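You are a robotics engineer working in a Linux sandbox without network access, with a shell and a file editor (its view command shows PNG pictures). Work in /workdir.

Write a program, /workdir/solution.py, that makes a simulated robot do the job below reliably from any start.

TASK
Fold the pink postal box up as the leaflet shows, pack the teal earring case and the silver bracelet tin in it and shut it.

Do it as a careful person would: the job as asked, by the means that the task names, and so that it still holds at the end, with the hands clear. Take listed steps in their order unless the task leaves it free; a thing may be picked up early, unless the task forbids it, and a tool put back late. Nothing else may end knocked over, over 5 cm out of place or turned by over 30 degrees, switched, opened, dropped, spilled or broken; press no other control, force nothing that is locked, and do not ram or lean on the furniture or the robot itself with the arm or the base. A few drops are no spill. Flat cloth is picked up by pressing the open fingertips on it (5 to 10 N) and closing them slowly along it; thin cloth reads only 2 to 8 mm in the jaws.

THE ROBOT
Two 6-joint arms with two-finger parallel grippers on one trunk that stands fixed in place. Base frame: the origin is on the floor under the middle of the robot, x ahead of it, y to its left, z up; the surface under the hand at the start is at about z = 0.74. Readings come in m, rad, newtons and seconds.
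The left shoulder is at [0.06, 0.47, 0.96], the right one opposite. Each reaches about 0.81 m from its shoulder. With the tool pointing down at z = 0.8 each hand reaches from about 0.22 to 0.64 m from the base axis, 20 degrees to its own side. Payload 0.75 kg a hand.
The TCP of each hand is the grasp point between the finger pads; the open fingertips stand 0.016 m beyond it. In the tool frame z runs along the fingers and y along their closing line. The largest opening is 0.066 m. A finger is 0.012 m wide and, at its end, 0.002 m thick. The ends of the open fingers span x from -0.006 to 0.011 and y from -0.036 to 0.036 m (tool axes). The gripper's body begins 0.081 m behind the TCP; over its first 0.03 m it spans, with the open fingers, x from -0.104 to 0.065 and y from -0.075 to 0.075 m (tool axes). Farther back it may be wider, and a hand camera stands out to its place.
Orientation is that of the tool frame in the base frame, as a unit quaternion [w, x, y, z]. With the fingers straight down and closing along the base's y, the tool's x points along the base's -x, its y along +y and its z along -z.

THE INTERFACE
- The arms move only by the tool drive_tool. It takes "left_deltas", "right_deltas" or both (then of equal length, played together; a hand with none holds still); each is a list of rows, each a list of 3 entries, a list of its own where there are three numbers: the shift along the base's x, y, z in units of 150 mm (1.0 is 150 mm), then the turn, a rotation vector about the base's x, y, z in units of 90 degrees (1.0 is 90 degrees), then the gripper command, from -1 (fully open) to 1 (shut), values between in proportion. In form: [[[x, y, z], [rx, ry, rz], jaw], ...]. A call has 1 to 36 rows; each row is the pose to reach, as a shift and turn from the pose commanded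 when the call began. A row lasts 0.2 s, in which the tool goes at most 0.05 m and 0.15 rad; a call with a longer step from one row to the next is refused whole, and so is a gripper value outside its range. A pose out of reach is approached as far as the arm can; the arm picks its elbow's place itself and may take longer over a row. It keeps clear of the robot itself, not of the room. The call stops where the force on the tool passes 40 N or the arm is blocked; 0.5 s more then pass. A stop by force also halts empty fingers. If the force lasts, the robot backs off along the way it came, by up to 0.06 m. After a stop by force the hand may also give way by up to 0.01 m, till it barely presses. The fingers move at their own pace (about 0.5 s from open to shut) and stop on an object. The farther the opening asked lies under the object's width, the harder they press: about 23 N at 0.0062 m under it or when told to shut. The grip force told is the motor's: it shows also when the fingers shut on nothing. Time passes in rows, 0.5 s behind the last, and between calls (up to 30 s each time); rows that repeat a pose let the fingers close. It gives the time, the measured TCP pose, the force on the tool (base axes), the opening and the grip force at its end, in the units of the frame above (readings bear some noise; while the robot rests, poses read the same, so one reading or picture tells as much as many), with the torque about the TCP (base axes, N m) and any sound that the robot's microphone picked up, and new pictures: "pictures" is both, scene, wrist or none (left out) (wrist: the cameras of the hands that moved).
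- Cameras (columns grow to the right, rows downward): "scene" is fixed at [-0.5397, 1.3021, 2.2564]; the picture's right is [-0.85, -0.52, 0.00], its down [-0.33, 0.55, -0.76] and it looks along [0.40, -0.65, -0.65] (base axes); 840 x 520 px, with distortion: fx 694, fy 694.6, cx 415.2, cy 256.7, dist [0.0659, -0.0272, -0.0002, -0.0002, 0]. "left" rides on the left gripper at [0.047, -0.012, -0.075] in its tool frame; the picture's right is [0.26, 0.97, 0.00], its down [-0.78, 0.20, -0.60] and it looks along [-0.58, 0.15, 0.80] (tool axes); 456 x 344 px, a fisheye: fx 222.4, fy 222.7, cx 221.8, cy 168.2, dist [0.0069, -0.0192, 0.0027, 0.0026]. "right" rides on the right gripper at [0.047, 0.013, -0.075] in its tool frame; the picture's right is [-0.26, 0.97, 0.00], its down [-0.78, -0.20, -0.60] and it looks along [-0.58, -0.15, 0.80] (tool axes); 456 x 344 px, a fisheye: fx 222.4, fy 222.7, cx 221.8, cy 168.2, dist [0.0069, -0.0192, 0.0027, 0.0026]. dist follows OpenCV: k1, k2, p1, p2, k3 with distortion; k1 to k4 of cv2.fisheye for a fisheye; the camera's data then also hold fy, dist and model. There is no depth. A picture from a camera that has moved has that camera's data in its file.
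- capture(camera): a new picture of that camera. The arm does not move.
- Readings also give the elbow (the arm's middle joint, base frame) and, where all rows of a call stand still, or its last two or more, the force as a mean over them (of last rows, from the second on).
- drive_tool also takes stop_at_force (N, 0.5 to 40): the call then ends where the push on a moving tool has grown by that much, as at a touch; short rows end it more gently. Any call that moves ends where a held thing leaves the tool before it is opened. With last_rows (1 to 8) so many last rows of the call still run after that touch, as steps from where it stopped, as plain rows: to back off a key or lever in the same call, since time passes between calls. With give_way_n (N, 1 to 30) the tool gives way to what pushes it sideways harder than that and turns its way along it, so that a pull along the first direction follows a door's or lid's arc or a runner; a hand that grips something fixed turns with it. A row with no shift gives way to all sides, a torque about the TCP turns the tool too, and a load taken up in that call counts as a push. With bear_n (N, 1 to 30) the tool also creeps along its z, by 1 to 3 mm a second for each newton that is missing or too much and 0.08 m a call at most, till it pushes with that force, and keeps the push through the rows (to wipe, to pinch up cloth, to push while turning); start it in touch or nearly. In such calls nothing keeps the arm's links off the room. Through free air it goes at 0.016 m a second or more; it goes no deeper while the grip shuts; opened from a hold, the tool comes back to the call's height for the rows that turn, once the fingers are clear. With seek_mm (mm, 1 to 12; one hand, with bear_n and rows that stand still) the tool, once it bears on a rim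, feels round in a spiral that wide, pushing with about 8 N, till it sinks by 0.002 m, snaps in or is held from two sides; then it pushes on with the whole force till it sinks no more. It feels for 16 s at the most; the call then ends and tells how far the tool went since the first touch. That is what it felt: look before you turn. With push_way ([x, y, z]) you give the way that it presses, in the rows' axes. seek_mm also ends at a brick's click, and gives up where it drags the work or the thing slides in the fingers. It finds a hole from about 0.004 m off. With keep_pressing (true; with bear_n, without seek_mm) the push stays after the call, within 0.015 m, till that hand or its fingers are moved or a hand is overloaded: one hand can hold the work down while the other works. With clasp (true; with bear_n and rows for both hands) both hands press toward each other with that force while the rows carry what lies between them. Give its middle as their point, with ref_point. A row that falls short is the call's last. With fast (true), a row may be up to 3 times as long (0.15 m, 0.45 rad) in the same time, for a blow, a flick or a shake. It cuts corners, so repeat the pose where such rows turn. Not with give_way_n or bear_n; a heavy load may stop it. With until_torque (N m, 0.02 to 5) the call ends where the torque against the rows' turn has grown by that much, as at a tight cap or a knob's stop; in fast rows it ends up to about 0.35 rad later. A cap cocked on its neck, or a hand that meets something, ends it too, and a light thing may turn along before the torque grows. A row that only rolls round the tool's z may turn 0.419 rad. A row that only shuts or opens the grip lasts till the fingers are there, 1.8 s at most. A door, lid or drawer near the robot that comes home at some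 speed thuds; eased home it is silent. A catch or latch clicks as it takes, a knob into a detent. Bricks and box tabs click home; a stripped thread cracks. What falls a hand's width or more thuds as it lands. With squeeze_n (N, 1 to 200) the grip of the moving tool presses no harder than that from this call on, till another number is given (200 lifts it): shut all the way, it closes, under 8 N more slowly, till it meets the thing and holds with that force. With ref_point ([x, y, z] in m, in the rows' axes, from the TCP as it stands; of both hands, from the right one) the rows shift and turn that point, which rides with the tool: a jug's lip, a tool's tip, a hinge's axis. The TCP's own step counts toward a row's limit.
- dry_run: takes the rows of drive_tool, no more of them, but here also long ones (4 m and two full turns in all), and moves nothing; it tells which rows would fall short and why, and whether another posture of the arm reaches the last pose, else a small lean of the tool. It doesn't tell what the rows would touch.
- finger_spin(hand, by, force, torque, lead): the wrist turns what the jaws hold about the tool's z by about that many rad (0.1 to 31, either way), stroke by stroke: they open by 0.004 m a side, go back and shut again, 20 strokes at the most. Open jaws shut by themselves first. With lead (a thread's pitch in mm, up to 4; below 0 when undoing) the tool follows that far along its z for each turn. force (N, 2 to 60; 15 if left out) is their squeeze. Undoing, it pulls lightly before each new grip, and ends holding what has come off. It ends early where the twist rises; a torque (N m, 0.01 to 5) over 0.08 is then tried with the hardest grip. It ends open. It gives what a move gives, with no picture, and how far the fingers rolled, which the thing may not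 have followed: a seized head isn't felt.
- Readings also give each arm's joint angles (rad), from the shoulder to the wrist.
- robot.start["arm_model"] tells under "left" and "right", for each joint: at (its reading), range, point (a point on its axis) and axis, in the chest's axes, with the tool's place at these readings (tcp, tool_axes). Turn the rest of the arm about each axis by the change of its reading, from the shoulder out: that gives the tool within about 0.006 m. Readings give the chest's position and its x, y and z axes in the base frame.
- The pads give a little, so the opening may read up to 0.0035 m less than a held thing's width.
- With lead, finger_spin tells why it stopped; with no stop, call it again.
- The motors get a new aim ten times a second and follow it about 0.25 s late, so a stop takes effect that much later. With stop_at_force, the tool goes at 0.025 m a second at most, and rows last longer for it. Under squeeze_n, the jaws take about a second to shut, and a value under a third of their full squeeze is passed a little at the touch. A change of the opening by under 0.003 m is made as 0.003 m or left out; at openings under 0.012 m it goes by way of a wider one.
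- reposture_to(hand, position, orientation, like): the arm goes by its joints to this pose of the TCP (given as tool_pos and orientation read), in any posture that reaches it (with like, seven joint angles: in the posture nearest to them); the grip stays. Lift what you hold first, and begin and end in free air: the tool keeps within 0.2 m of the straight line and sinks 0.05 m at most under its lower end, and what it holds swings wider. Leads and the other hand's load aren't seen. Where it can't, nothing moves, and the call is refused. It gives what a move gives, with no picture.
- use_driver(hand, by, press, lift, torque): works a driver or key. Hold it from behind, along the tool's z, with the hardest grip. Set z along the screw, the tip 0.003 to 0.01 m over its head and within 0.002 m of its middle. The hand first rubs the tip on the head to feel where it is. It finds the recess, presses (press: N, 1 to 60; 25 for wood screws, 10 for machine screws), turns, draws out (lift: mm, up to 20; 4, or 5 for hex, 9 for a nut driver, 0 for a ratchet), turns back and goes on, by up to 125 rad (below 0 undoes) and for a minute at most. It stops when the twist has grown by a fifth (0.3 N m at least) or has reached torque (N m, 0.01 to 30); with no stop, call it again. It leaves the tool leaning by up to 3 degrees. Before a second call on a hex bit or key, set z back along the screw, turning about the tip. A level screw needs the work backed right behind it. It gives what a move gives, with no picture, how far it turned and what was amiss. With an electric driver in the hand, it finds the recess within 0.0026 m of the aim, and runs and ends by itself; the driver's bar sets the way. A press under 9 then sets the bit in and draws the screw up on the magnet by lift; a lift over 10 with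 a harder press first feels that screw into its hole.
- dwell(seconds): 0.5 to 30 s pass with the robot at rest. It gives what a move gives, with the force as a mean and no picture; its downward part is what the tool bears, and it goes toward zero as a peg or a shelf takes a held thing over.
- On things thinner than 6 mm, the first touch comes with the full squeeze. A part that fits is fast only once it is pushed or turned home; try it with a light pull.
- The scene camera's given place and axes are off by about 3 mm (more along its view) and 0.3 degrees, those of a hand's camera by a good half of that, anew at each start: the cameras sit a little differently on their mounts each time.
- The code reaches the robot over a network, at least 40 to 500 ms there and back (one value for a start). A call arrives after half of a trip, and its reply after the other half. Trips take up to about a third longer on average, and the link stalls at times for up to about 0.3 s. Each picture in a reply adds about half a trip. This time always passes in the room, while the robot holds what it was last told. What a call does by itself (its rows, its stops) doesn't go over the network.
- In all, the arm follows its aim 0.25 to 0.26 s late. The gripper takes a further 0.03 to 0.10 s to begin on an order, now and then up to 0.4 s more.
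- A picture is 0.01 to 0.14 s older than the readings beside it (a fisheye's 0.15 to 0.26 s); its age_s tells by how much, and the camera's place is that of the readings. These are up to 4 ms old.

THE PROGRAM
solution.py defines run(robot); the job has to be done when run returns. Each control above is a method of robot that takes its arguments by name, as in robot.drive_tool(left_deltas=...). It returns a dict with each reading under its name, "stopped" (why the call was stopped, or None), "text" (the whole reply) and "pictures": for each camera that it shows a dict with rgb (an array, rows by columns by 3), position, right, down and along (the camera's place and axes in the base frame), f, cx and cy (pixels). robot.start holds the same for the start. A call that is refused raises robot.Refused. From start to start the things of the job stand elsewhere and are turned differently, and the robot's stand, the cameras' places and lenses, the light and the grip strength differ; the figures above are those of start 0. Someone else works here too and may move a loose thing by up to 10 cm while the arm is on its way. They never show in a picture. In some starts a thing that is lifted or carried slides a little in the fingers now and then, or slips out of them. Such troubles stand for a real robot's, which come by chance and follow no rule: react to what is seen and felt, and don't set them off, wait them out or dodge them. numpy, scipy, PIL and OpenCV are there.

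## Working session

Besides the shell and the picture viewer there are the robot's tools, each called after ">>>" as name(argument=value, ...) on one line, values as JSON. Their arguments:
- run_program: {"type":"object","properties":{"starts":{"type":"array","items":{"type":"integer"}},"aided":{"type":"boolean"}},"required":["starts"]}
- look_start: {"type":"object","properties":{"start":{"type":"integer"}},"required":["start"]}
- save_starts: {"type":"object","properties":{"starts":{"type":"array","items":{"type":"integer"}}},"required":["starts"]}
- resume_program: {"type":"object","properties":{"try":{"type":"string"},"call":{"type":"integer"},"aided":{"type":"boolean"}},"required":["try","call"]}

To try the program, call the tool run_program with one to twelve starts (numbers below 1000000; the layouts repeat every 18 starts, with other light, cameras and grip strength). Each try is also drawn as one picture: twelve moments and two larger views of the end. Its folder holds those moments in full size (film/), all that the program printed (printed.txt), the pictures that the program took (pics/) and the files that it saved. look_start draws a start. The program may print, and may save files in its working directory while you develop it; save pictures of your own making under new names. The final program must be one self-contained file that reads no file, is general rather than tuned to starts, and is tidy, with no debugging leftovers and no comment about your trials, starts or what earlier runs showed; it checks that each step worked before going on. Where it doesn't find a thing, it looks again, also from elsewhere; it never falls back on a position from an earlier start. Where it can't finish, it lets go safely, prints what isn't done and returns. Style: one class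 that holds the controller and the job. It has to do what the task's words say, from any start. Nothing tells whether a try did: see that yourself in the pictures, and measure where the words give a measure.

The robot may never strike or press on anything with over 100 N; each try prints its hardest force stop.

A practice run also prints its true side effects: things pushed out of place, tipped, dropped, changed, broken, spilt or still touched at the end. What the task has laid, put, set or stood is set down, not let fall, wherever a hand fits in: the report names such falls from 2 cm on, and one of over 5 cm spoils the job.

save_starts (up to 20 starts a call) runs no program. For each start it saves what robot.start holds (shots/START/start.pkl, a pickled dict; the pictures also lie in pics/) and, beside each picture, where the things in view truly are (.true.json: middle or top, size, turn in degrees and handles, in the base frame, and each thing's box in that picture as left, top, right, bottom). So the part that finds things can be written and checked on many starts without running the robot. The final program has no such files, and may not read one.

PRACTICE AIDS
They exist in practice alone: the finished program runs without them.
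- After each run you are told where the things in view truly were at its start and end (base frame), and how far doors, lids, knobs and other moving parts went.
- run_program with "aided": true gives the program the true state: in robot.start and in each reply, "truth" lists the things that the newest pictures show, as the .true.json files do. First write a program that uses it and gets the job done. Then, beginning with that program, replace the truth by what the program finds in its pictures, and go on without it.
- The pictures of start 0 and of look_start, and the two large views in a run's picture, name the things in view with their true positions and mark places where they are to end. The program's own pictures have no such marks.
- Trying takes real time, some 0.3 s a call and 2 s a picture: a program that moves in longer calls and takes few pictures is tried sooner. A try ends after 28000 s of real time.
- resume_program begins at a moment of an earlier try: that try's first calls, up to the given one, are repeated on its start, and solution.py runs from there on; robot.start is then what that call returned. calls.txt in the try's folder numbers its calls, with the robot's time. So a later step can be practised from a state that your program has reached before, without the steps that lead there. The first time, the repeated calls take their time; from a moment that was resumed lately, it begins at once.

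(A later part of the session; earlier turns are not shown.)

>>> run_program(starts=[1018,1027,1029,1030,1033,1035,1036,1037,1038,1039,1041,1043], aided=true)

```text
start 1018: the program ran to its end; ended at 2018 s after 569 calls; force stops 0; side effects: none; picture: runs/121_start1018/film.png
truly, at the start (base frame, m): pink postal box middle [0.374, 0.208, 0.741], turned -169.0 degrees; teal earring case middle [0.648, -0.132, 0.757], turned 81.0 degrees; pink postal box inside top [0.374, 0.207, 0.743], turned -169.0 degrees; silver bracelet tin middle [0.562, -0.108, 0.757], turned 75.0 degrees; pink postal box front wall middle [0.356, 0.297, 0.741], turned to -0.0 degrees (shut 90.0, open 0.0); pink postal box back wall middle [0.392, 0.119, 0.741], turned to -0.0 degrees (shut 90.0, open 0.0); pink postal box right side middle [0.26, 0.185, 0.741], turned to -0.0 degrees (shut 90.0, open 0.0); pink postal box left side middle [0.487, 0.231, 0.741], turned to -0.0 degrees (shut 90.0, open 0.0); pink postal box wall top middle [0.35, 0.329, 0.741], turned to -0.0 degrees (shut 90.0, open 0.0); pink postal box right front ear middle [0.243, 0.271, 0.741], turned to -0.0 degrees (shut 90.0, open 0.0); pink postal box right back ear middle [0.278, 0.1, 0.741], turned to 0.0 degrees (shut 90.0, open 0.0); pink postal box left front ear middle [0.47, 0.317, 0.741], turned to -0.0 degrees (shut 90.0, open 0.0); pink postal box left back ear middle [0.504, 0.145, 0.741], turned to 0.0 degrees (shut 90.0, open 0.0); pink postal box inner wall middle [0.343, 0.36, 0.741], turned to -0.0 degrees (shut 90.0, open 0.0); pink postal box lid middle [0.408, 0.035, 0.741], turned to -0.0 degrees (shut 90.0, open 0.0); pink postal box right lid wing middle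 [0.308, 0.012, 0.741], turned to 0.0 degrees (shut 90.0, open 0.0)
truly, at the end (base frame, m): pink postal box inside top [0.304, 0.11, 0.743], turned -5.0 degrees; pink postal box back wall middle [0.309, 0.171, 0.771], turned to 88.0 degrees (shut 90.0, open 0.0); leaflet middle [0.628, 0.37, 0.873], turned -62.0 degrees; pink postal box lid middle [0.305, 0.115, 0.796], turned to 95.3 degrees (shut 90.0, open 0.0); pink postal box left lid wing middle [0.224, 0.121, 0.775], turned to 94.8 degrees (shut 90.0, open 0.0); pink postal box left side middle [0.218, 0.116, 0.771], turned to 90.4 degrees (shut 90.0, open 0.0)
truly, parts that move: pink postal box front wall turns from 90 (shut) to 0 (open) degrees: -0 at the start, -0.1 to 90.5 on the way, 89.5 at the end; pink postal box back wall turns from 90 (shut) to 0 (open) degrees: -0 at the start, -0.7 to 90.5 on the way, 88 at the end; pink postal box right side turns from 90 (shut) to 0 (open) degrees: -0 at the start, -0 to 151.2 on the way, 89.8 at the end; pink postal box left side turns from 90 (shut) to 0 (open) degrees: -0 at the start, -0 to 159.2 on the way, 90.4 at the end; pink postal box wall top turns from 90 (shut) to 0 (open) degrees: -0 at the start, -0 to 98.6 on the way, 90.8 at the end; pink postal box right front ear turns from 90 (shut) to 0 (open) degrees: -0 at the start, -44.8 to 153.4 on the way, 89.6 at the end; pink postal box right back ear turns from 90 (shut) to 0 (open) degrees: 0 at the start, -44.7 to 155.9 on the way, 89.5 at the end; pink postal box left front ear turns from 90 (shut) to 0 (open) degrees: -0 at the start, -72.3 to 155.3 on the way, 89.6 at the end
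packing the bracelet tin: the bracelet tin is not where it was
packing the bracelet tin: the bracelet tin is not where it was
The box is folded, packed and shut.

start 1027: the program ran to its end; ended at 1540 s after 475 calls; force stops 0; side effects: none; picture: runs/121_start1027/film.png
truly, at the start (base frame, m): pink postal box middle [0.433, 0.057, 0.741], turned -162.0 degrees; teal earring case middle [0.404, -0.387, 0.757], turned 26.0 degrees; pink postal box inside top [0.433, 0.056, 0.743], turned -162.0 degrees; silver bracelet tin middle [0.373, -0.303, 0.757], turned 20.0 degrees; pink postal box right side middle [0.323, 0.022, 0.741], turned to -0.0 degrees (shut 90.0, open 0.0); pink postal box right front ear middle [0.296, 0.105, 0.741], turned to -0.0 degrees (shut 90.0, open 0.0); pink postal box right back ear middle [0.349, -0.061, 0.741], turned to 0.0 degrees (shut 90.0, open 0.0); grey order pad middle [0.388, -0.345, 0.744], turned 20.0 degrees; pink postal box front wall middle [0.405, 0.144, 0.741], turned to -0.0 degrees (shut 90.0, open 0.0); pink postal box wall top middle [0.395, 0.175, 0.741], turned to -0.0 degrees (shut 90.0, open 0.0); pink postal box back wall middle [0.46, -0.029, 0.741], turned to -0.0 degrees (shut 90.0, open 0.0); pink postal box inner wall middle [0.386, 0.205, 0.741], turned to -0.0 degrees (shut 90.0, open 0.0); pink postal box right lid wing middle [0.389, -0.145, 0.741], turned to 0.0 degrees (shut 90.0, open 0.0); pink postal box lid flap middle [0.511, -0.188, 0.741], turned to -0.0 degrees (shut 90.0, open 0.0); pink postal box lid middle [0.486, -0.111, 0.741], turned to -0.0 degrees (shut 90.0, open 0.0); pink postal box left side middle [0.543, 0.092, 0.741], turned to -0.0 degrees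 (shut 90.0, open 0.0)
truly, at the end (base frame, m): pink postal box middle [0.342, 0.091, 0.741], turned -152.0 degrees; pink postal box inside top [0.342, 0.09, 0.743], turned -152.0 degrees; grey order pad middle [0.388, -0.345, 0.744], turned 20.0 degrees; pink postal box wall top middle [0.314, 0.143, 0.8], turned to 80.6 degrees (shut 90.0, open 0.0); pink postal box front wall middle [0.313, 0.146, 0.771], turned to 89.6 degrees (shut 90.0, open 0.0); pink postal box inner wall middle [0.316, 0.139, 0.772], turned to 98.6 degrees (shut 90.0, open 0.0); pink postal box lid flap middle [0.318, 0.135, 0.769], turned to 84.6 degrees (shut 90.0, open 0.0); pink postal box left side middle [0.418, 0.132, 0.771], turned to 89.8 degrees (shut 90.0, open 0.0); pink postal box lid middle [0.345, 0.085, 0.796], turned to 95.2 degrees (shut 90.0, open 0.0)
truly, parts that move: pink postal box right side turns from 90 (shut) to 0 (open) degrees: -0 at the start, -0 to 151.2 on the way, 89.9 at the end; pink postal box right front ear turns from 90 (shut) to 0 (open) degrees: -0 at the start, -45 to 152.1 on the way, 89.6 at the end; pink postal box right back ear turns from 90 (shut) to 0 (open) degrees: 0 at the start, -44.9 to 152.6 on the way, 89.5 at the end; pink postal box front wall turns from 90 (shut) to 0 (open) degrees: -0 at the start, -0.2 to 90.5 on the way, 89.6 at the end; pink postal box wall top turns from 90 (shut) to 0 (open) degrees: -0 at the start, -0.1 to 83.5 on the way, 80.6 at the end; pink postal box back wall turns from 90 (shut) to 0 (open) degrees: -0 at the start, -0.4 to 90.5 on the way, 88 at the end; pink postal box inner wall turns from 90 (shut) to 0 (open) degrees: -0 at the start, -0 to 131.3 on the way, 98.6 at the end; pink postal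 box right lid wing turns from 90 (shut) to 0 (open) degrees: 0 at the start, 0 to 166.4 on the way, 93.5 at the end
The box is folded, packed and shut.

start 1029: the program ran to its end; ended at 1685 s after 522 calls; force stops 0; side effects: none; picture: runs/121_start1029/film.png
truly, at the start (base frame, m): pink postal box middle [0.387, 0.05, 0.741], turned 160.0 degrees; teal earring case middle [0.39, -0.355, 0.757], turned 170.0 degrees; pink postal box inside top [0.387, 0.048, 0.743], turned 160.0 degrees; silver bracelet tin middle [0.365, -0.441, 0.757], turned 164.0 degrees; pink postal box right side middle [0.279, 0.09, 0.741], turned to -0.0 degrees (shut 90.0, open 0.0); pink postal box back wall middle [0.356, -0.035, 0.741], turned to -0.0 degrees (shut 90.0, open 0.0); pink postal box front wall middle [0.419, 0.135, 0.741], turned to -0.0 degrees (shut 90.0, open 0.0); pink postal box right back ear middle [0.248, 0.008, 0.741], turned to 0.0 degrees (shut 90.0, open 0.0); pink postal box right front ear middle [0.309, 0.172, 0.741], turned to -0.0 degrees (shut 90.0, open 0.0); pink postal box wall top middle [0.43, 0.165, 0.741], turned to -0.0 degrees (shut 90.0, open 0.0); pink postal box left side middle [0.496, 0.009, 0.741], turned to -0.0 degrees (shut 90.0, open 0.0); pink postal box left back ear middle [0.465, -0.073, 0.741], turned to 0.0 degrees (shut 90.0, open 0.0); pink postal box inner wall middle [0.441, 0.195, 0.741], turned to -0.0 degrees (shut 90.0, open 0.0); pink postal box lid middle [0.326, -0.116, 0.741], turned to -0.0 degrees (shut 90.0, open 0.0); grey order pad middle [0.378, -0.398, 0.744], turned 164.0 degrees; pink postal box left front ear middle [0.526, 0.092, 0.741], turned to -0.0 degrees (shut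 90.0, open 0.0)
truly, at the end (base frame, m): pink postal box inside top [0.33, -0.019, 0.743], turned -13.0 degrees; grey order pad middle [0.378, -0.398, 0.744], turned 164.0 degrees; pink postal box wall top middle [0.316, -0.078, 0.8], turned to 90.4 degrees (shut 90.0, open 0.0)
truly, parts that move: pink postal box right side turns from 90 (shut) to 0 (open) degrees: -0 at the start, -0 to 153.5 on the way, 89.8 at the end; pink postal box back wall turns from 90 (shut) to 0 (open) degrees: -0 at the start, -1.2 to 90.5 on the way, 88 at the end; pink postal box front wall turns from 90 (shut) to 0 (open) degrees: -0 at the start, -0 to 90.5 on the way, 89.5 at the end; pink postal box right back ear turns from 90 (shut) to 0 (open) degrees: 0 at the start, -53 to 157.5 on the way, 89.5 at the end; pink postal box right front ear turns from 90 (shut) to 0 (open) degrees: -0 at the start, -53.1 to 154.3 on the way, 89.6 at the end; pink postal box wall top turns from 90 (shut) to 0 (open) degrees: -0 at the start, -0 to 97 on the way, 90.4 at the end; pink postal box left side turns from 90 (shut) to 0 (open) degrees: -0 at the start, -0 to 158.1 on the way, 90.9 at the end; pink postal box left back ear turns from 90 (shut) to 0 (open) degrees: 0 at the start, -68.9 to 155.4 on the way, 89.5 at the end
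The box is folded, packed and shut.

start 1030: the program ran to its end; ended at 1742 s after 558 calls; force stops 0; side effects: none; picture: runs/121_start1030/film.png
truly, at the start (base frame, m): pink postal box middle [0.321, 0.15, 0.741], turned -161.0 degrees; teal earring case middle [0.659, -0.179, 0.757], turned 65.0 degrees; pink postal box inside top [0.322, 0.148, 0.743], turned -161.0 degrees; silver bracelet tin middle [0.583, -0.132, 0.757], turned 59.0 degrees; pink postal box front wall middle [0.292, 0.235, 0.741], turned to -0.0 degrees (shut 90.0, open 0.0); pink postal box back wall middle [0.351, 0.064, 0.741], turned to -0.0 degrees (shut 90.0, open 0.0); pink postal box right side middle [0.212, 0.112, 0.741], turned to -0.0 degrees (shut 90.0, open 0.0); pink postal box left side middle [0.431, 0.188, 0.741], turned to -0.0 degrees (shut 90.0, open 0.0); pink postal box wall top middle [0.281, 0.266, 0.741], turned to -0.0 degrees (shut 90.0, open 0.0); pink postal box right front ear middle [0.184, 0.195, 0.741], turned to -0.0 degrees (shut 90.0, open 0.0); pink postal box left front ear middle [0.402, 0.27, 0.741], turned to -0.0 degrees (shut 90.0, open 0.0); pink postal box right back ear middle [0.241, 0.029, 0.741], turned to 0.0 degrees (shut 90.0, open 0.0); pink postal box left back ear middle [0.459, 0.105, 0.741], turned to 0.0 degrees (shut 90.0, open 0.0); pink postal box inner wall middle [0.271, 0.296, 0.741], turned to -0.0 degrees (shut 90.0, open 0.0); pink postal box lid middle [0.379, -0.017, 0.741], turned to -0.0 degrees (shut 90.0, open 0.0); pink postal box right lid wing middle [0.283, -0.053, 0.741], turned to 0.0 degrees (shut 90.0, open 0.0)
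truly, at the end (base frame, m): pink postal box inside top [0.401, 0.005, 0.743], turned -146.0 degrees; leaflet middle [0.592, 0.387, 0.873], turned -34.0 degrees
truly, parts that move: pink postal box front wall turns from 90 (shut) to 0 (open) degrees: -0 at the start, -0.3 to 90.5 on the way, 89.5 at the end; pink postal box back wall turns from 90 (shut) to 0 (open) degrees: -0 at the start, -0.7 to 90.5 on the way, 88 at the end; pink postal box right side turns from 90 (shut) to 0 (open) degrees: -0 at the start, -0 to 155.4 on the way, 89.8 at the end; pink postal box left side turns from 90 (shut) to 0 (open) degrees: -0 at the start, -0 to 158.5 on the way, 89.8 at the end; pink postal box wall top turns from 90 (shut) to 0 (open) degrees: -0 at the start, -0 to 96.8 on the way, 90 at the end; pink postal box right front ear turns from 90 (shut) to 0 (open) degrees: -0 at the start, -59.4 to 154.2 on the way, 89.6 at the end; pink postal box left front ear turns from 90 (shut) to 0 (open) degrees: -0 at the start, -70.1 to 155.1 on the way, 89.6 at the end; pink postal box right back ear turns from 90 (shut) to 0 (open) degrees: 0 at the start, -59.4 to 154.6 on the way, 89.5 at the end
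The box is folded, packed and shut.

start 1033: the program ran to its end; ended at 1588 s after 506 calls; force stops 0; side effects: none; picture: runs/121_start1033/film.png
truly, at the start (base frame, m): pink postal box middle [0.384, 0.035, 0.741], turned 152.0 degrees; teal earring case middle [0.444, -0.356, 0.757], turned 113.0 degrees; pink postal box inside top [0.383, 0.034, 0.743], turned 152.0 degrees; silver bracelet tin middle [0.358, -0.382, 0.757], turned 107.0 degrees; pink postal box back wall middle [0.341, -0.045, 0.741], turned to -0.0 degrees (shut 90.0, open 0.0); pink postal box right back ear middle [0.241, 0.012, 0.741], turned to 0.0 degrees (shut 90.0, open 0.0); pink postal box right lid wing middle [0.209, -0.074, 0.741], turned to 0.0 degrees (shut 90.0, open 0.0); pink postal box lid middle [0.301, -0.12, 0.741], turned to -0.0 degrees (shut 90.0, open 0.0); pink postal box right side middle [0.282, 0.09, 0.741], turned to -0.0 degrees (shut 90.0, open 0.0); pink postal box lid flap middle [0.263, -0.192, 0.741], turned to -0.0 degrees (shut 90.0, open 0.0); pink postal box left back ear middle [0.444, -0.097, 0.741], turned to 0.0 degrees (shut 90.0, open 0.0); pink postal box left lid wing middle [0.39, -0.171, 0.741], turned to 0.0 degrees (shut 90.0, open 0.0); grey order pad middle [0.401, -0.369, 0.744], turned 107.0 degrees; pink postal box right front ear middle [0.323, 0.167, 0.741], turned to -0.0 degrees (shut 90.0, open 0.0); pink postal box front wall middle [0.427, 0.115, 0.741], turned to -0.0 degrees (shut 90.0, open 0.0); pink postal box left side middle [0.486, -0.02, 0.741], turned to -0.0 degrees (shut 90.0, open 0.0)
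truly, at the end (base frame, m): pink postal box inside top [0.377, 0.09, 0.743], turned -150.0 degrees; grey order pad middle [0.401, -0.369, 0.744], turned 107.0 degrees; pink postal box wall top middle [0.347, 0.142, 0.8], turned to 89.9 degrees (shut 90.0, open 0.0); pink postal box front wall middle [0.345, 0.145, 0.771], turned to 89.5 degrees (shut 90.0, open 0.0); pink postal box inner wall middle [0.348, 0.139, 0.771], turned to 90.3 degrees (shut 90.0, open 0.0); pink postal box lid flap middle [0.351, 0.135, 0.768], turned to 83.5 degrees (shut 90.0, open 0.0); pink postal box lid middle [0.38, 0.086, 0.796], turned to 95.3 degrees (shut 90.0, open 0.0); pink postal box left side middle [0.451, 0.136, 0.771], turned to 89.9 degrees (shut 90.0, open 0.0); pink postal box left lid wing middle [0.448, 0.128, 0.775], turned to 95.6 degrees (shut 90.0, open 0.0)
truly, parts that move: pink postal box back wall turns from 90 (shut) to 0 (open) degrees: -0 at the start, -1 to 90.5 on the way, 88 at the end; pink postal box right back ear turns from 90 (shut) to 0 (open) degrees: 0 at the start, -40.5 to 156.4 on the way, 89.5 at the end; pink postal box right lid wing turns from 90 (shut) to 0 (open) degrees: 0 at the start, 0 to 165.1 on the way, 92.5 at the end; pink postal box lid turns from 90 (shut) to 0 (open) degrees: -0 at the start, -0.2 to 95.4 on the way, 95.3 at the end; pink postal box right side turns from 90 (shut) to 0 (open) degrees: -0 at the start, -0 to 149.9 on the way, 89.9 at the end; pink postal box lid flap turns from 90 (shut) to 0 (open) degrees: -0 at the start, -0 to 111.1 on the way, 83.5 at the end; pink postal box left back ear turns from 90 (shut) to 0 (open) degrees: 0 at the start, -27.9 to 154.2 on the way, 89.5 at the end; pink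 postal box left lid wing turns from 90 (shut) to 0 (open) degrees: 0 at the start, 0 to 170 on the way, 95.6 at the end
The box is folded, packed and shut.

start 1035: the program ran to its end; ended at 1684 s after 510 calls; force stops 0; side effects: none; picture: runs/121_start1035/film.png
truly, at the start (base frame, m): pink postal box middle [0.408, 0.032, 0.741], turned 143.0 degrees; teal earring case middle [0.507, -0.364, 0.757], turned 69.0 degrees; pink postal box inside top [0.407, 0.031, 0.743], turned 143.0 degrees; silver bracelet tin middle [0.427, -0.322, 0.757], turned 63.0 degrees; grey order pad middle [0.467, -0.343, 0.744], turned 63.0 degrees; pink postal box left lid wing middle [0.384, -0.173, 0.741], turned to 0.0 degrees (shut 90.0, open 0.0); pink postal box lid flap middle [0.255, -0.174, 0.741], turned to -0.0 degrees (shut 90.0, open 0.0); pink postal box left back ear middle [0.448, -0.107, 0.741], turned to 0.0 degrees (shut 90.0, open 0.0); pink postal box lid middle [0.303, -0.11, 0.741], turned to -0.0 degrees (shut 90.0, open 0.0)
truly, at the end (base frame, m): pink postal box middle [0.326, -0.017, 0.741], turned 0.0 degrees; pink postal box inside top [0.326, -0.015, 0.743], turned 0.0 degrees; grey order pad middle [0.467, -0.343, 0.744], turned 63.0 degrees
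truly, parts that move: pink postal box left lid wing turns from 90 (shut) to 0 (open) degrees: 0 at the start, 0 to 167.5 on the way, 94.2 at the end; pink postal box lid flap turns from 90 (shut) to 0 (open) degrees: -0 at the start, -0 to 107.1 on the way, 83.2 at the end; pink postal box left back ear turns from 90 (shut) to 0 (open) degrees: 0 at the start, -43.5 to 150.4 on the way, 89.5 at the end; pink postal box lid turns from 90 (shut) to 0 (open) degrees: -0 at the start, -0.2 to 95.4 on the way, 95.3 at the end; pink postal box right front ear turns from 90 (shut) to 0 (open) degrees: -0 at the start, -51.8 to 154.6 on the way, 89.6 at the end; pink postal box right side turns from 90 (shut) to 0 (open) degrees: -0 at the start, -0 to 153.1 on the way, 90 at the end; pink postal box right back ear turns from 90 (shut) to 0 (open) degrees: 0 at the start, -51.8 to 153.5 on the way, 89.5 at the end; pink postal box back wall turns from 90 (shut) to 0 (open) degrees: -0 at the start, -0.6 to 90.5 on the way, 88 at the end
The box is folded, packed and shut.

start 1036: the program ran to its end; ended at 1628 s after 513 calls; force stops 0; side effects: none; picture: runs/121_start1036/film.png
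truly, at the start (base frame, m): pink postal box middle [0.374, 0.208, 0.741], turned -169.0 degrees; pink postal box inside top [0.374, 0.207, 0.743], turned -169.0 degrees; silver bracelet tin middle [0.562, -0.108, 0.757], turned 75.0 degrees; pink postal box left side middle [0.487, 0.231, 0.741], turned to -0.0 degrees (shut 90.0, open 0.0); pink postal box front wall middle [0.356, 0.297, 0.741], turned to -0.0 degrees (shut 90.0, open 0.0); pink postal box left front ear middle [0.47, 0.317, 0.741], turned to -0.0 degrees (shut 90.0, open 0.0); pink postal box wall top middle [0.35, 0.329, 0.741], turned to -0.0 degrees (shut 90.0, open 0.0); pink postal box back wall middle [0.392, 0.119, 0.741], turned to -0.0 degrees (shut 90.0, open 0.0); pink postal box left back ear middle [0.504, 0.145, 0.741], turned to 0.0 degrees (shut 90.0, open 0.0); leaflet middle [0.628, 0.37, 0.873], turned -62.0 degrees; pink postal box inner wall middle [0.343, 0.36, 0.741], turned to -0.0 degrees (shut 90.0, open 0.0); pink postal box right side middle [0.26, 0.185, 0.741], turned to -0.0 degrees (shut 90.0, open 0.0); pink postal box right front ear middle [0.243, 0.271, 0.741], turned to -0.0 degrees (shut 90.0, open 0.0); pink postal box right back ear middle [0.278, 0.1, 0.741], turned to 0.0 degrees (shut 90.0, open 0.0); pink postal box lid middle [0.408, 0.035, 0.741], turned to -0.0 degrees (shut 90.0, open 0.0); pink postal box left lid wing middle [0.51, 0.053, 0.741], turned to 0.0 degrees (shut 90.0, open 0.0)
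truly, at the end (base frame, m): pink postal box middle [0.391, -0.002, 0.741], turned -5.0 degrees; pink postal box inside top [0.391, -0.001, 0.743], turned -5.0 degrees; leaflet middle [0.628, 0.37, 0.873], turned -62.0 degrees
truly, parts that move: pink postal box left side turns from 90 (shut) to 0 (open) degrees: -0 at the start, -0 to 152.9 on the way, 89.9 at the end; pink postal box front wall turns from 90 (shut) to 0 (open) degrees: -0 at the start, -0 to 90.5 on the way, 89.5 at the end; pink postal box left front ear turns from 90 (shut) to 0 (open) degrees: -0 at the start, -51 to 152.1 on the way, 89.6 at the end; pink postal box wall top turns from 90 (shut) to 0 (open) degrees: -0 at the start, -0 to 98.6 on the way, 91.4 at the end; pink postal box back wall turns from 90 (shut) to 0 (open) degrees: -0 at the start, -0.8 to 90.5 on the way, 88 at the end; pink postal box left back ear turns from 90 (shut) to 0 (open) degrees: 0 at the start, -51 to 152.5 on the way, 89.5 at the end; pink postal box inner wall turns from 90 (shut) to 0 (open) degrees: -0 at the start, -0.9 to 110.3 on the way, 87.9 at the end; pink postal box right side turns from 90 (shut) to 0 (open) degrees: -0 at the start, -0 to 154.5 on the way, 89.9 at the end
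The box is folded, packed and shut.

start 1037: the program ran to its end; ended at 1684 s after 514 calls; force stops 0; side effects: none; picture: runs/121_start1037/film.png
truly, at the start (base frame, m): pink postal box middle [0.357, 0.196, 0.741], turned -153.0 degrees; teal earring case middle [0.619, -0.093, 0.757], turned -139.0 degrees; pink postal box inside top [0.357, 0.194, 0.743], turned -153.0 degrees; silver bracelet tin middle [0.67, -0.167, 0.757], turned -145.0 degrees; pink postal box left front ear middle [0.42, 0.326, 0.741], turned to -0.0 degrees (shut 90.0, open 0.0); pink postal box left side middle [0.46, 0.248, 0.741], turned to -0.0 degrees (shut 90.0, open 0.0); pink postal box front wall middle [0.315, 0.276, 0.741], turned to -0.0 degrees (shut 90.0, open 0.0); pink postal box wall top middle [0.301, 0.305, 0.741], turned to -0.0 degrees (shut 90.0, open 0.0); pink postal box left back ear middle [0.499, 0.17, 0.741], turned to 0.0 degrees (shut 90.0, open 0.0); pink postal box inner wall middle [0.286, 0.334, 0.741], turned to -0.0 degrees (shut 90.0, open 0.0); pink postal box back wall middle [0.398, 0.115, 0.741], turned to -0.0 degrees (shut 90.0, open 0.0); leaflet middle [0.65, 0.416, 0.873], turned -32.0 degrees; pink postal box right front ear middle [0.214, 0.221, 0.741], turned to -0.0 degrees (shut 90.0, open 0.0); pink postal box right side middle [0.254, 0.143, 0.741], turned to -0.0 degrees (shut 90.0, open 0.0); pink postal box left lid wing middle [0.53, 0.083, 0.741], turned to 0.0 degrees (shut 90.0, open 0.0); pink postal box lid middle [0.437, 0.039, 0.741], turned to -0.0 degrees (shut 90.0, open 0.0)
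truly, at the end (base frame, m): pink postal box inside top [0.346, 0.122, 0.743], turned -143.0 degrees; pink postal box wall top middle [0.31, 0.17, 0.8], turned to 87.2 degrees (shut 90.0, open 0.0); pink postal box front wall middle [0.308, 0.172, 0.771], turned to 89.5 degrees (shut 90.0, open 0.0); pink postal box inner wall middle [0.312, 0.167, 0.771], turned to 92.1 degrees (shut 90.0, open 0.0); pink postal box lid flap middle [0.315, 0.163, 0.769], turned to 84.6 degrees (shut 90.0, open 0.0); pink postal box left side middle [0.414, 0.175, 0.771], turned to 90.0 degrees (shut 90.0, open 0.0); pink postal box left lid wing middle [0.411, 0.166, 0.776], turned to 99.3 degrees (shut 90.0, open 0.0); pink postal box lid middle [0.349, 0.118, 0.796], turned to 95.2 degrees (shut 90.0, open 0.0); leaflet middle [0.65, 0.416, 0.873], turned -32.0 degrees
truly, parts that move: pink postal box left front ear turns from 90 (shut) to 0 (open) degrees: -0 at the start, -69.2 to 152.6 on the way, 89.6 at the end; pink postal box left side turns from 90 (shut) to 0 (open) degrees: -0 at the start, -0 to 158 on the way, 90 at the end; pink postal box front wall turns from 90 (shut) to 0 (open) degrees: -0 at the start, -0 to 90.5 on the way, 89.5 at the end; pink postal box wall top turns from 90 (shut) to 0 (open) degrees: -0 at the start, -0.1 to 97.4 on the way, 87.2 at the end; pink postal box left back ear turns from 90 (shut) to 0 (open) degrees: 0 at the start, -69.2 to 153.4 on the way, 89.5 at the end; pink postal box inner wall turns from 90 (shut) to 0 (open) degrees: -0 at the start, -0 to 109.5 on the way, 92.1 at the end; pink postal box back wall turns from 90 (shut) to 0 (open) degrees: -0 at the start, -0.8 to 90.5 on the way, 88 at the end; pink postal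 box right front ear turns from 90 (shut) to 0 (open) degrees: -0 at the start, -54.1 to 156.1 on the way, 89.6 at the end
looking at the box: stopped in row 21 (right hand): the arm was blocked (arm near the robot's body); the commanded pose is now the measured one
The box is folded, packed and shut.

start 1038: the program ran to its end; ended at 1653 s after 508 calls; force stops 0; side effects: none; picture: runs/121_start1038/film.png
truly, at the start (base frame, m): pink postal box middle [0.322, 0.154, 0.741], turned -112.0 degrees; teal earring case middle [0.597, -0.185, 0.757], turned -98.0 degrees; pink postal box inside top [0.324, 0.154, 0.743], turned -112.0 degrees; silver bracelet tin middle [0.685, -0.207, 0.757], turned -104.0 degrees; pink postal box back wall middle [0.407, 0.121, 0.741], turned to -0.0 degrees (shut 90.0, open 0.0); pink postal box right side middle [0.28, 0.047, 0.741], turned to -0.0 degrees (shut 90.0, open 0.0); pink postal box right back ear middle [0.361, 0.015, 0.741], turned to 0.0 degrees (shut 90.0, open 0.0); pink postal box front wall middle [0.238, 0.188, 0.741], turned to -0.0 degrees (shut 90.0, open 0.0); pink postal box left side middle [0.365, 0.262, 0.741], turned to -0.0 degrees (shut 90.0, open 0.0); pink postal box right front ear middle [0.198, 0.079, 0.741], turned to -0.0 degrees (shut 90.0, open 0.0); pink postal box left back ear middle [0.446, 0.23, 0.741], turned to 0.0 degrees (shut 90.0, open 0.0); pink postal box wall top middle [0.208, 0.2, 0.741], turned to -0.0 degrees (shut 90.0, open 0.0); pink postal box lid middle [0.486, 0.09, 0.741], turned to -0.0 degrees (shut 90.0, open 0.0); pink postal box left front ear middle [0.283, 0.294, 0.741], turned to -0.0 degrees (shut 90.0, open 0.0);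 pink postal box right lid wing middle [0.451, -0.007, 0.741], turned to 0.0 degrees (shut 90.0, open 0.0); pink postal box inner wall middle [0.178, 0.211, 0.741], turned to -0.0 degrees (shut 90.0, open 0.0)
truly, at the end (base frame, m): leaflet middle [0.568, 0.332, 0.873], turned -32.0 degrees; pink postal box wall top middle [0.351, 0.129, 0.799], turned to 93.7 degrees (shut 90.0, open 0.0); pink postal box front wall middle [0.35, 0.133, 0.771], turned to 89.5 degrees (shut 90.0, open 0.0); pink postal box inner wall middle [0.352, 0.126, 0.77], turned to 85.6 degrees (shut 90.0, open 0.0); pink postal box right front ear middle [0.296, 0.115, 0.771], turned to 89.6 degrees (shut 90.0, open 0.0); pink postal box lid flap middle [0.353, 0.121, 0.768], turned to 84.5 degrees (shut 90.0, open 0.0)
truly, parts that move: pink postal box back wall turns from 90 (shut) to 0 (open) degrees: -0 at the start, -0.9 to 90.5 on the way, 88 at the end; pink postal box right side turns from 90 (shut) to 0 (open) degrees: -0 at the start, -0 to 150 on the way, 89.8 at the end; pink postal box right back ear turns from 90 (shut) to 0 (open) degrees: 0 at the start, -41.2 to 155.1 on the way, 89.5 at the end; pink postal box front wall turns from 90 (shut) to 0 (open) degrees: -0 at the start, -0.1 to 90.5 on the way, 89.5 at the end; pink postal box left side turns from 90 (shut) to 0 (open) degrees: -0 at the start, -0 to 154.6 on the way, 89.8 at the end; pink postal box right front ear turns from 90 (shut) to 0 (open) degrees: -0 at the start, -33.2 to 154.7 on the way, 89.6 at the end; pink postal box left back ear turns from 90 (shut) to 0 (open) degrees: 0 at the start, -56.7 to 152 on the way, 89.5 at the end; pink postal box wall top turns from 90 (shut) to 0 (open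) degrees: -0 at the start, -0 to 98.3 on the way, 93.7 at the end
The box is folded, packed and shut.

start 1039: the program ran to its end; ended at 1625 s after 500 calls; force stops 0; side effects: none; picture: runs/121_start1039/film.png
truly, at the start (base frame, m): pink postal box middle [0.318, 0.14, 0.741], turned -131.0 degrees; teal earring case middle [0.663, -0.146, 0.757], turned 71.0 degrees; pink postal box inside top [0.32, 0.139, 0.743], turned -131.0 degrees; silver bracelet tin middle [0.581, -0.108, 0.757], turned 65.0 degrees; pink postal box left side middle [0.394, 0.228, 0.741], turned to -0.0 degrees (shut 90.0, open 0.0); pink postal box left back ear middle [0.46, 0.17, 0.741], turned to 0.0 degrees (shut 90.0, open 0.0); pink postal box back wall middle [0.387, 0.081, 0.741], turned to -0.0 degrees (shut 90.0, open 0.0); pink postal box left front ear middle [0.327, 0.285, 0.741], turned to -0.0 degrees (shut 90.0, open 0.0); pink postal box front wall middle [0.25, 0.199, 0.741], turned to -0.0 degrees (shut 90.0, open 0.0); pink postal box left lid wing middle [0.521, 0.101, 0.741], turned to 0.0 degrees (shut 90.0, open 0.0); pink postal box lid middle [0.452, 0.025, 0.741], turned to -0.0 degrees (shut 90.0, open 0.0); pink postal box wall top middle [0.225, 0.221, 0.741], turned to -0.0 degrees (shut 90.0, open 0.0); pink postal box right side middle [0.243, 0.053, 0.741], turned to -0.0 degrees (shut 90.0, open 0.0); pink postal box right back ear middle [0.309, -0.005, 0.741], turned to 0.0 degrees (shut 90.0, open 0.0); pink postal box inner wall middle [0.201, 0.241, 0.741], turned to -0.0 degrees (shut 90.0, open 0.0); pink postal box right front ear middle [0.177, 0.11, 0.741], turned to -0.0 degrees (shut 90.0, open 0.0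)
truly, at the end (base frame, m): leaflet middle [0.638, 0.293, 0.873], turned -57.0 degrees
truly, parts that move: pink postal box left side turns from 90 (shut) to 0 (open) degrees: -0 at the start, -0 to 155.2 on the way, 90 at the end; pink postal box left back ear turns from 90 (shut) to 0 (open) degrees: 0 at the start, -58.9 to 149.2 on the way, 89.5 at the end; pink postal box back wall turns from 90 (shut) to 0 (open) degrees: -0 at the start, -1.1 to 90.5 on the way, 88 at the end; pink postal box left front ear turns from 90 (shut) to 0 (open) degrees: -0 at the start, -58.9 to 153.7 on the way, 89.6 at the end; pink postal box front wall turns from 90 (shut) to 0 (open) degrees: -0 at the start, -0 to 90.5 on the way, 89.5 at the end; pink postal box left lid wing turns from 90 (shut) to 0 (open) degrees: 0 at the start, 0 to 166.1 on the way, 90.9 at the end; pink postal box lid turns from 90 (shut) to 0 (open) degrees: -0 at the start, -0.8 to 95.4 on the way, 95.3 at the end; pink postal box wall top turns from 90 (shut) to 0 (open) degrees: -0 at the start, -0 to 97.6 on the way, 91.5 at the end
The box is folded, packed and shut.

start 1041: the program ran to its end; ended at 1959 s after 576 calls; force stops 0; side effects: none; picture: runs/121_start1041/film.png
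truly, at the start (base frame, m): pink postal box middle [0.323, 0.171, 0.741], turned -121.0 degrees; teal earring case middle [0.662, -0.156, 0.757], turned 74.0 degrees; pink postal box inside top [0.325, 0.17, 0.743], turned -121.0 degrees; silver bracelet tin middle [0.579, -0.122, 0.757], turned 68.0 degrees; pink postal box right lid wing middle [0.425, -0.009, 0.741], turned to 0.0 degrees (shut 90.0, open 0.0); pink postal box back wall middle [0.401, 0.125, 0.741], turned to -0.0 degrees (shut 90.0, open 0.0); pink postal box right side middle [0.264, 0.072, 0.741], turned to -0.0 degrees (shut 90.0, open 0.0); pink postal box front wall middle [0.245, 0.218, 0.741], turned to -0.0 degrees (shut 90.0, open 0.0); pink postal box right back ear middle [0.34, 0.027, 0.741], turned to 0.0 degrees (shut 90.0, open 0.0); pink postal box left side middle [0.383, 0.271, 0.741], turned to -0.0 degrees (shut 90.0, open 0.0); pink postal box wall top middle [0.218, 0.234, 0.741], turned to -0.0 degrees (shut 90.0, open 0.0); pink postal box right front ear middle [0.189, 0.117, 0.741], turned to -0.0 degrees (shut 90.0, open 0.0); pink postal box left back ear middle [0.458, 0.226, 0.741], turned to 0.0 degrees (shut 90.0, open 0.0); pink postal box lid middle [0.475, 0.081, 0.741], turned to -0.0 degrees (shut 90.0, open 0.0); pink postal box left front ear middle [0.307, 0.315, 0.741], turned to -0.0 degrees (shut 90.0, open 0.0); pink postal box inner wall middle [0.19, 0.251, 0.741], turned to -0.0 degrees (shut 90.0, open 0.0)
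truly, at the end (base frame, m): pink postal box inside top [0.287, 0.153, 0.743], turned -138.0 degrees; pink postal box wall top middle [0.247, 0.198, 0.8], turned to 88.3 degrees (shut 90.0, open 0.0); pink postal box left side middle [0.35, 0.212, 0.771], turned to 90.6 degrees (shut 90.0, open 0.0); pink postal box front wall middle [0.244, 0.201, 0.771], turned to 89.5 degrees (shut 90.0, open 0.0); pink postal box inner wall middle [0.249, 0.195, 0.771], turned to 91.0 degrees (shut 90.0, open 0.0); pink postal box lid middle [0.29, 0.149, 0.796], turned to 95.3 degrees (shut 90.0, open 0.0); pink postal box back wall middle [0.327, 0.108, 0.771], turned to 88.0 degrees (shut 90.0, open 0.0)
truly, parts that move: pink postal box right lid wing turns from 90 (shut) to 0 (open) degrees: 0 at the start, -1.3 to 172 on the way, 97.9 at the end; pink postal box back wall turns from 90 (shut) to 0 (open) degrees: -0 at the start, -0.8 to 90.5 on the way, 88 at the end; pink postal box right side turns from 90 (shut) to 0 (open) degrees: -0 at the start, -0 to 155.1 on the way, 89.8 at the end; pink postal box front wall turns from 90 (shut) to 0 (open) degrees: -0 at the start, -0 to 90.5 on the way, 89.5 at the end; pink postal box right back ear turns from 90 (shut) to 0 (open) degrees: 0 at the start, -58.5 to 154.6 on the way, 89.5 at the end; pink postal box left side turns from 90 (shut) to 0 (open) degrees: -0 at the start, -0 to 158.2 on the way, 90.6 at the end; pink postal box wall top turns from 90 (shut) to 0 (open) degrees: -0 at the start, -0 to 98.6 on the way, 88.3 at the end; pink postal box right front ear turns from 90 (shut) to 0 (open) degrees: -0 at the start, -58.5 to 151.7 on the way, 89.6 at the end
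pressing the inner wall home: the arm fell short
The box is folded, packed and shut.

start 1043: the program ran to its end; ended at 1637 s after 548 calls; force stops 0; side effects: none; picture: runs/121_start1043/film.png
truly, at the start (base frame, m): pink postal box middle [0.305, 0.269, 0.741], turned -158.0 degrees; teal earring case middle [0.579, -0.133, 0.757], turned -24.0 degrees; pink postal box inside top [0.306, 0.267, 0.743], turned -158.0 degrees; silver bracelet tin middle [0.625, -0.055, 0.757], turned -30.0 degrees; pink postal box left back ear middle [0.445, 0.231, 0.741], turned to 0.0 degrees (shut 90.0, open 0.0); pink postal box left side middle [0.412, 0.313, 0.741], turned to -0.0 degrees (shut 90.0, open 0.0); leaflet middle [0.53, 0.446, 0.873], turned -32.0 degrees; pink postal box left lid wing middle [0.468, 0.142, 0.741], turned to 0.0 degrees (shut 90.0, open 0.0); pink postal box back wall middle [0.339, 0.185, 0.741], turned to -0.0 degrees (shut 90.0, open 0.0); pink postal box left front ear middle [0.379, 0.394, 0.741], turned to -0.0 degrees (shut 90.0, open 0.0); pink postal box lid middle [0.372, 0.106, 0.741], turned to -0.0 degrees (shut 90.0, open 0.0); pink postal box front wall middle [0.271, 0.353, 0.741], turned to -0.0 degrees (shut 90.0, open 0.0); pink postal box wall top middle [0.258, 0.383, 0.741], turned to -0.0 degrees (shut 90.0, open 0.0); pink postal box lid flap middle [0.403, 0.031, 0.741], turned to -0.0 degrees (shut 90.0, open 0.0); pink postal box right back ear middle [0.231, 0.144, 0.741], turned to 0.0 degrees (shut 90.0, open 0.0); pink postal box inner wall middle [0.246, 0.412, 0.741], turned to -0.0 degrees (shut 90.0, open 0.0)
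truly, at the end (base frame, m): pink postal box inside top [0.351, 0.029, 0.743], turned -140.0 degrees; leaflet middle [0.53, 0.446, 0.873], turned -32.0 degrees; pink postal box wall top middle [0.312, 0.075, 0.8], turned to 79.2 degrees (shut 90.0, open 0.0)
truly, parts that move: pink postal box left back ear turns from 90 (shut) to 0 (open) degrees: 0 at the start, -63.4 to 155 on the way, 89.5 at the end; pink postal box left side turns from 90 (shut) to 0 (open) degrees: -0 at the start, -0 to 156.5 on the way, 89.8 at the end; pink postal box left lid wing turns from 90 (shut) to 0 (open) degrees: 0 at the start, 0 to 168.9 on the way, 99.3 at the end; pink postal box back wall turns from 90 (shut) to 0 (open) degrees: -0 at the start, -0.5 to 90.5 on the way, 88 at the end; pink postal box left front ear turns from 90 (shut) to 0 (open) degrees: -0 at the start, -63.4 to 154.6 on the way, 89.6 at the end; pink postal box lid turns from 90 (shut) to 0 (open) degrees: -0 at the start, -0.4 to 95.3 on the way, 95.3 at the end; pink postal box front wall turns from 90 (shut) to 0 (open) degrees: -0 at the start, -0.1 to 90.5 on the way, 89.6 at the end; pink postal box wall top turns from 90 (shut) to 0 (open) degrees: -0 at the start, -0.1 to 81.4 on the way, 79.2 at the end
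The box is folded, packed and shut.
```

```bash
cd /workdir; ls; ls src; wc -l src/*; cat s.sh d.sh e.sh; ./s.sh 121
```

```text
bak
d.sh
dev
e.sh
pics
runs
s.sh
shots
snaps
solution.py
src
start0
a_head.py
a_view.py
a_wmatch.py
b_arm.py
c_plan.py
d_fold.py
e_look.py
e_pack.py
e_shut.py
f_job.py
z_run.py
   233 src/a_head.py
   200 src/a_view.py
    59 src/a_wmatch.py
   228 src/b_arm.py
   220 src/c_plan.py
   333 src/d_fold.py
   279 src/e_look.py
   158 src/e_pack.py
   118 src/e_shut.py
   127 src/f_job.py
     4 src/z_run.py
  1959 total
#!/bin/bash
for d in runs/$(printf %03d $1)_start*; do f=$d/detail.txt; echo "${d##*start}: $(grep '^==' $f | awk '{printf "%s ", substr($2,1,2) substr($4,1,2)}' | tr ' ' '\n' | uniq -c | awk '{printf "%s%s ",$2,$1}')| plans $(grep '^plan' $f | awk '$3>3{printf "%s ", $3}')| slides $(grep -c '^slide' $f) | $(grep END $f)"; done
#!/bin/bash
# d.sh RUN [START] : detail of a run
d=$(ls -d /workdir/runs/$(printf %03d $1)_start${2:-*} | head -1); cut -c1-${W:-175} $d/detail.txt; tail -n 6 $d/printed.txt | cut -c1-200
#!/bin/bash
# e.sh RUN START FROMPATTERN [N lines]
./d.sh $1 $2 | grep -v "sight\|^wary\|^edge" | sed 's/top=90(8.)! inner=\(89\|90\)(9.)!//' | sed -n "/$3/,\$p" | head -${4:-60} | cut -c1-${W:-150}
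1018: rasi2 tuea4 liin1 loin1 rawi2 rafl1 raba1 paea1 pabr3 shli1 | plans 5.0 3.2 | slides 10 | END 569 t 2018.2 real 1760
1027: rasi2 tuea4 liin1 loin1 rawi2 rafl1 raba1 paea1 pabr1 shli1 | plans 4.0 3.3 | slides 5 | END 475 t 1540.4 real 1564
1029: rasi2 tuea4 liin1 loin1 rawi2 rafl1 raba1 paea1 pabr1 shli1 | plans | slides 10 | END 522 t 1684.8 real 1733
1030: rasi2 tuea4 liin1 loin1 rawi2 rafl1 raba1 paea1 pabr1 shli1 | plans | slides 13 | END 558 t 1742.1 real 1684
1033: rasi2 tuea4 liin1 loin1 rawi2 rafl1 raba1 paea1 pabr1 shli1 | plans | slides 8 | END 506 t 1587.8 real 1643
1035: rasi2 tuea4 liin1 loin1 rawi2 rafl1 raba1 paea1 pabr1 shli1 | plans 4.3 3.8 | slides 9 | END 510 t 1684.1 real 1790
1036: rasi2 tuea4 liin1 loin1 rawi2 rafl1 raba1 paea1 pabr1 shli1 | plans 3.1 3.8 4.6 | slides 9 | END 513 t 1628.2 real 1655
1037: rasi2 tuea4 liin1 loin1 rawi2 rafl1 raba1 paea1 pabr1 shli1 | plans | slides 9 | END 514 t 1683.8 real 1627
1038: rasi2 tuea4 liin1 loin1 rawi2 rafl1 raba1 paea1 pabr1 shli1 | plans 4.3 | slides 9 | END 508 t 1653.0 real 1682
1039: rasi2 tuea4 liin1 loin1 rawi2 rafl1 raba1 paea1 pabr1 shli1 | plans 5.2 | slides 9 | END 500 t 1625.0 real 1505
1041: rasi2 tuea4 liin1 loin2 rawi2 rafl1 raba1 paea1 pabr1 shli1 | plans 5.6 5.2 3.8 | slides 9 | END 576 t 1958.6 real 1830
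1043: rasi2 tuea4 liin1 loin1 rawi2 rafl1 raba1 paea1 pabr1 shli1 | plans | slides 10 | END 548 t 1637.1 real 1617
```

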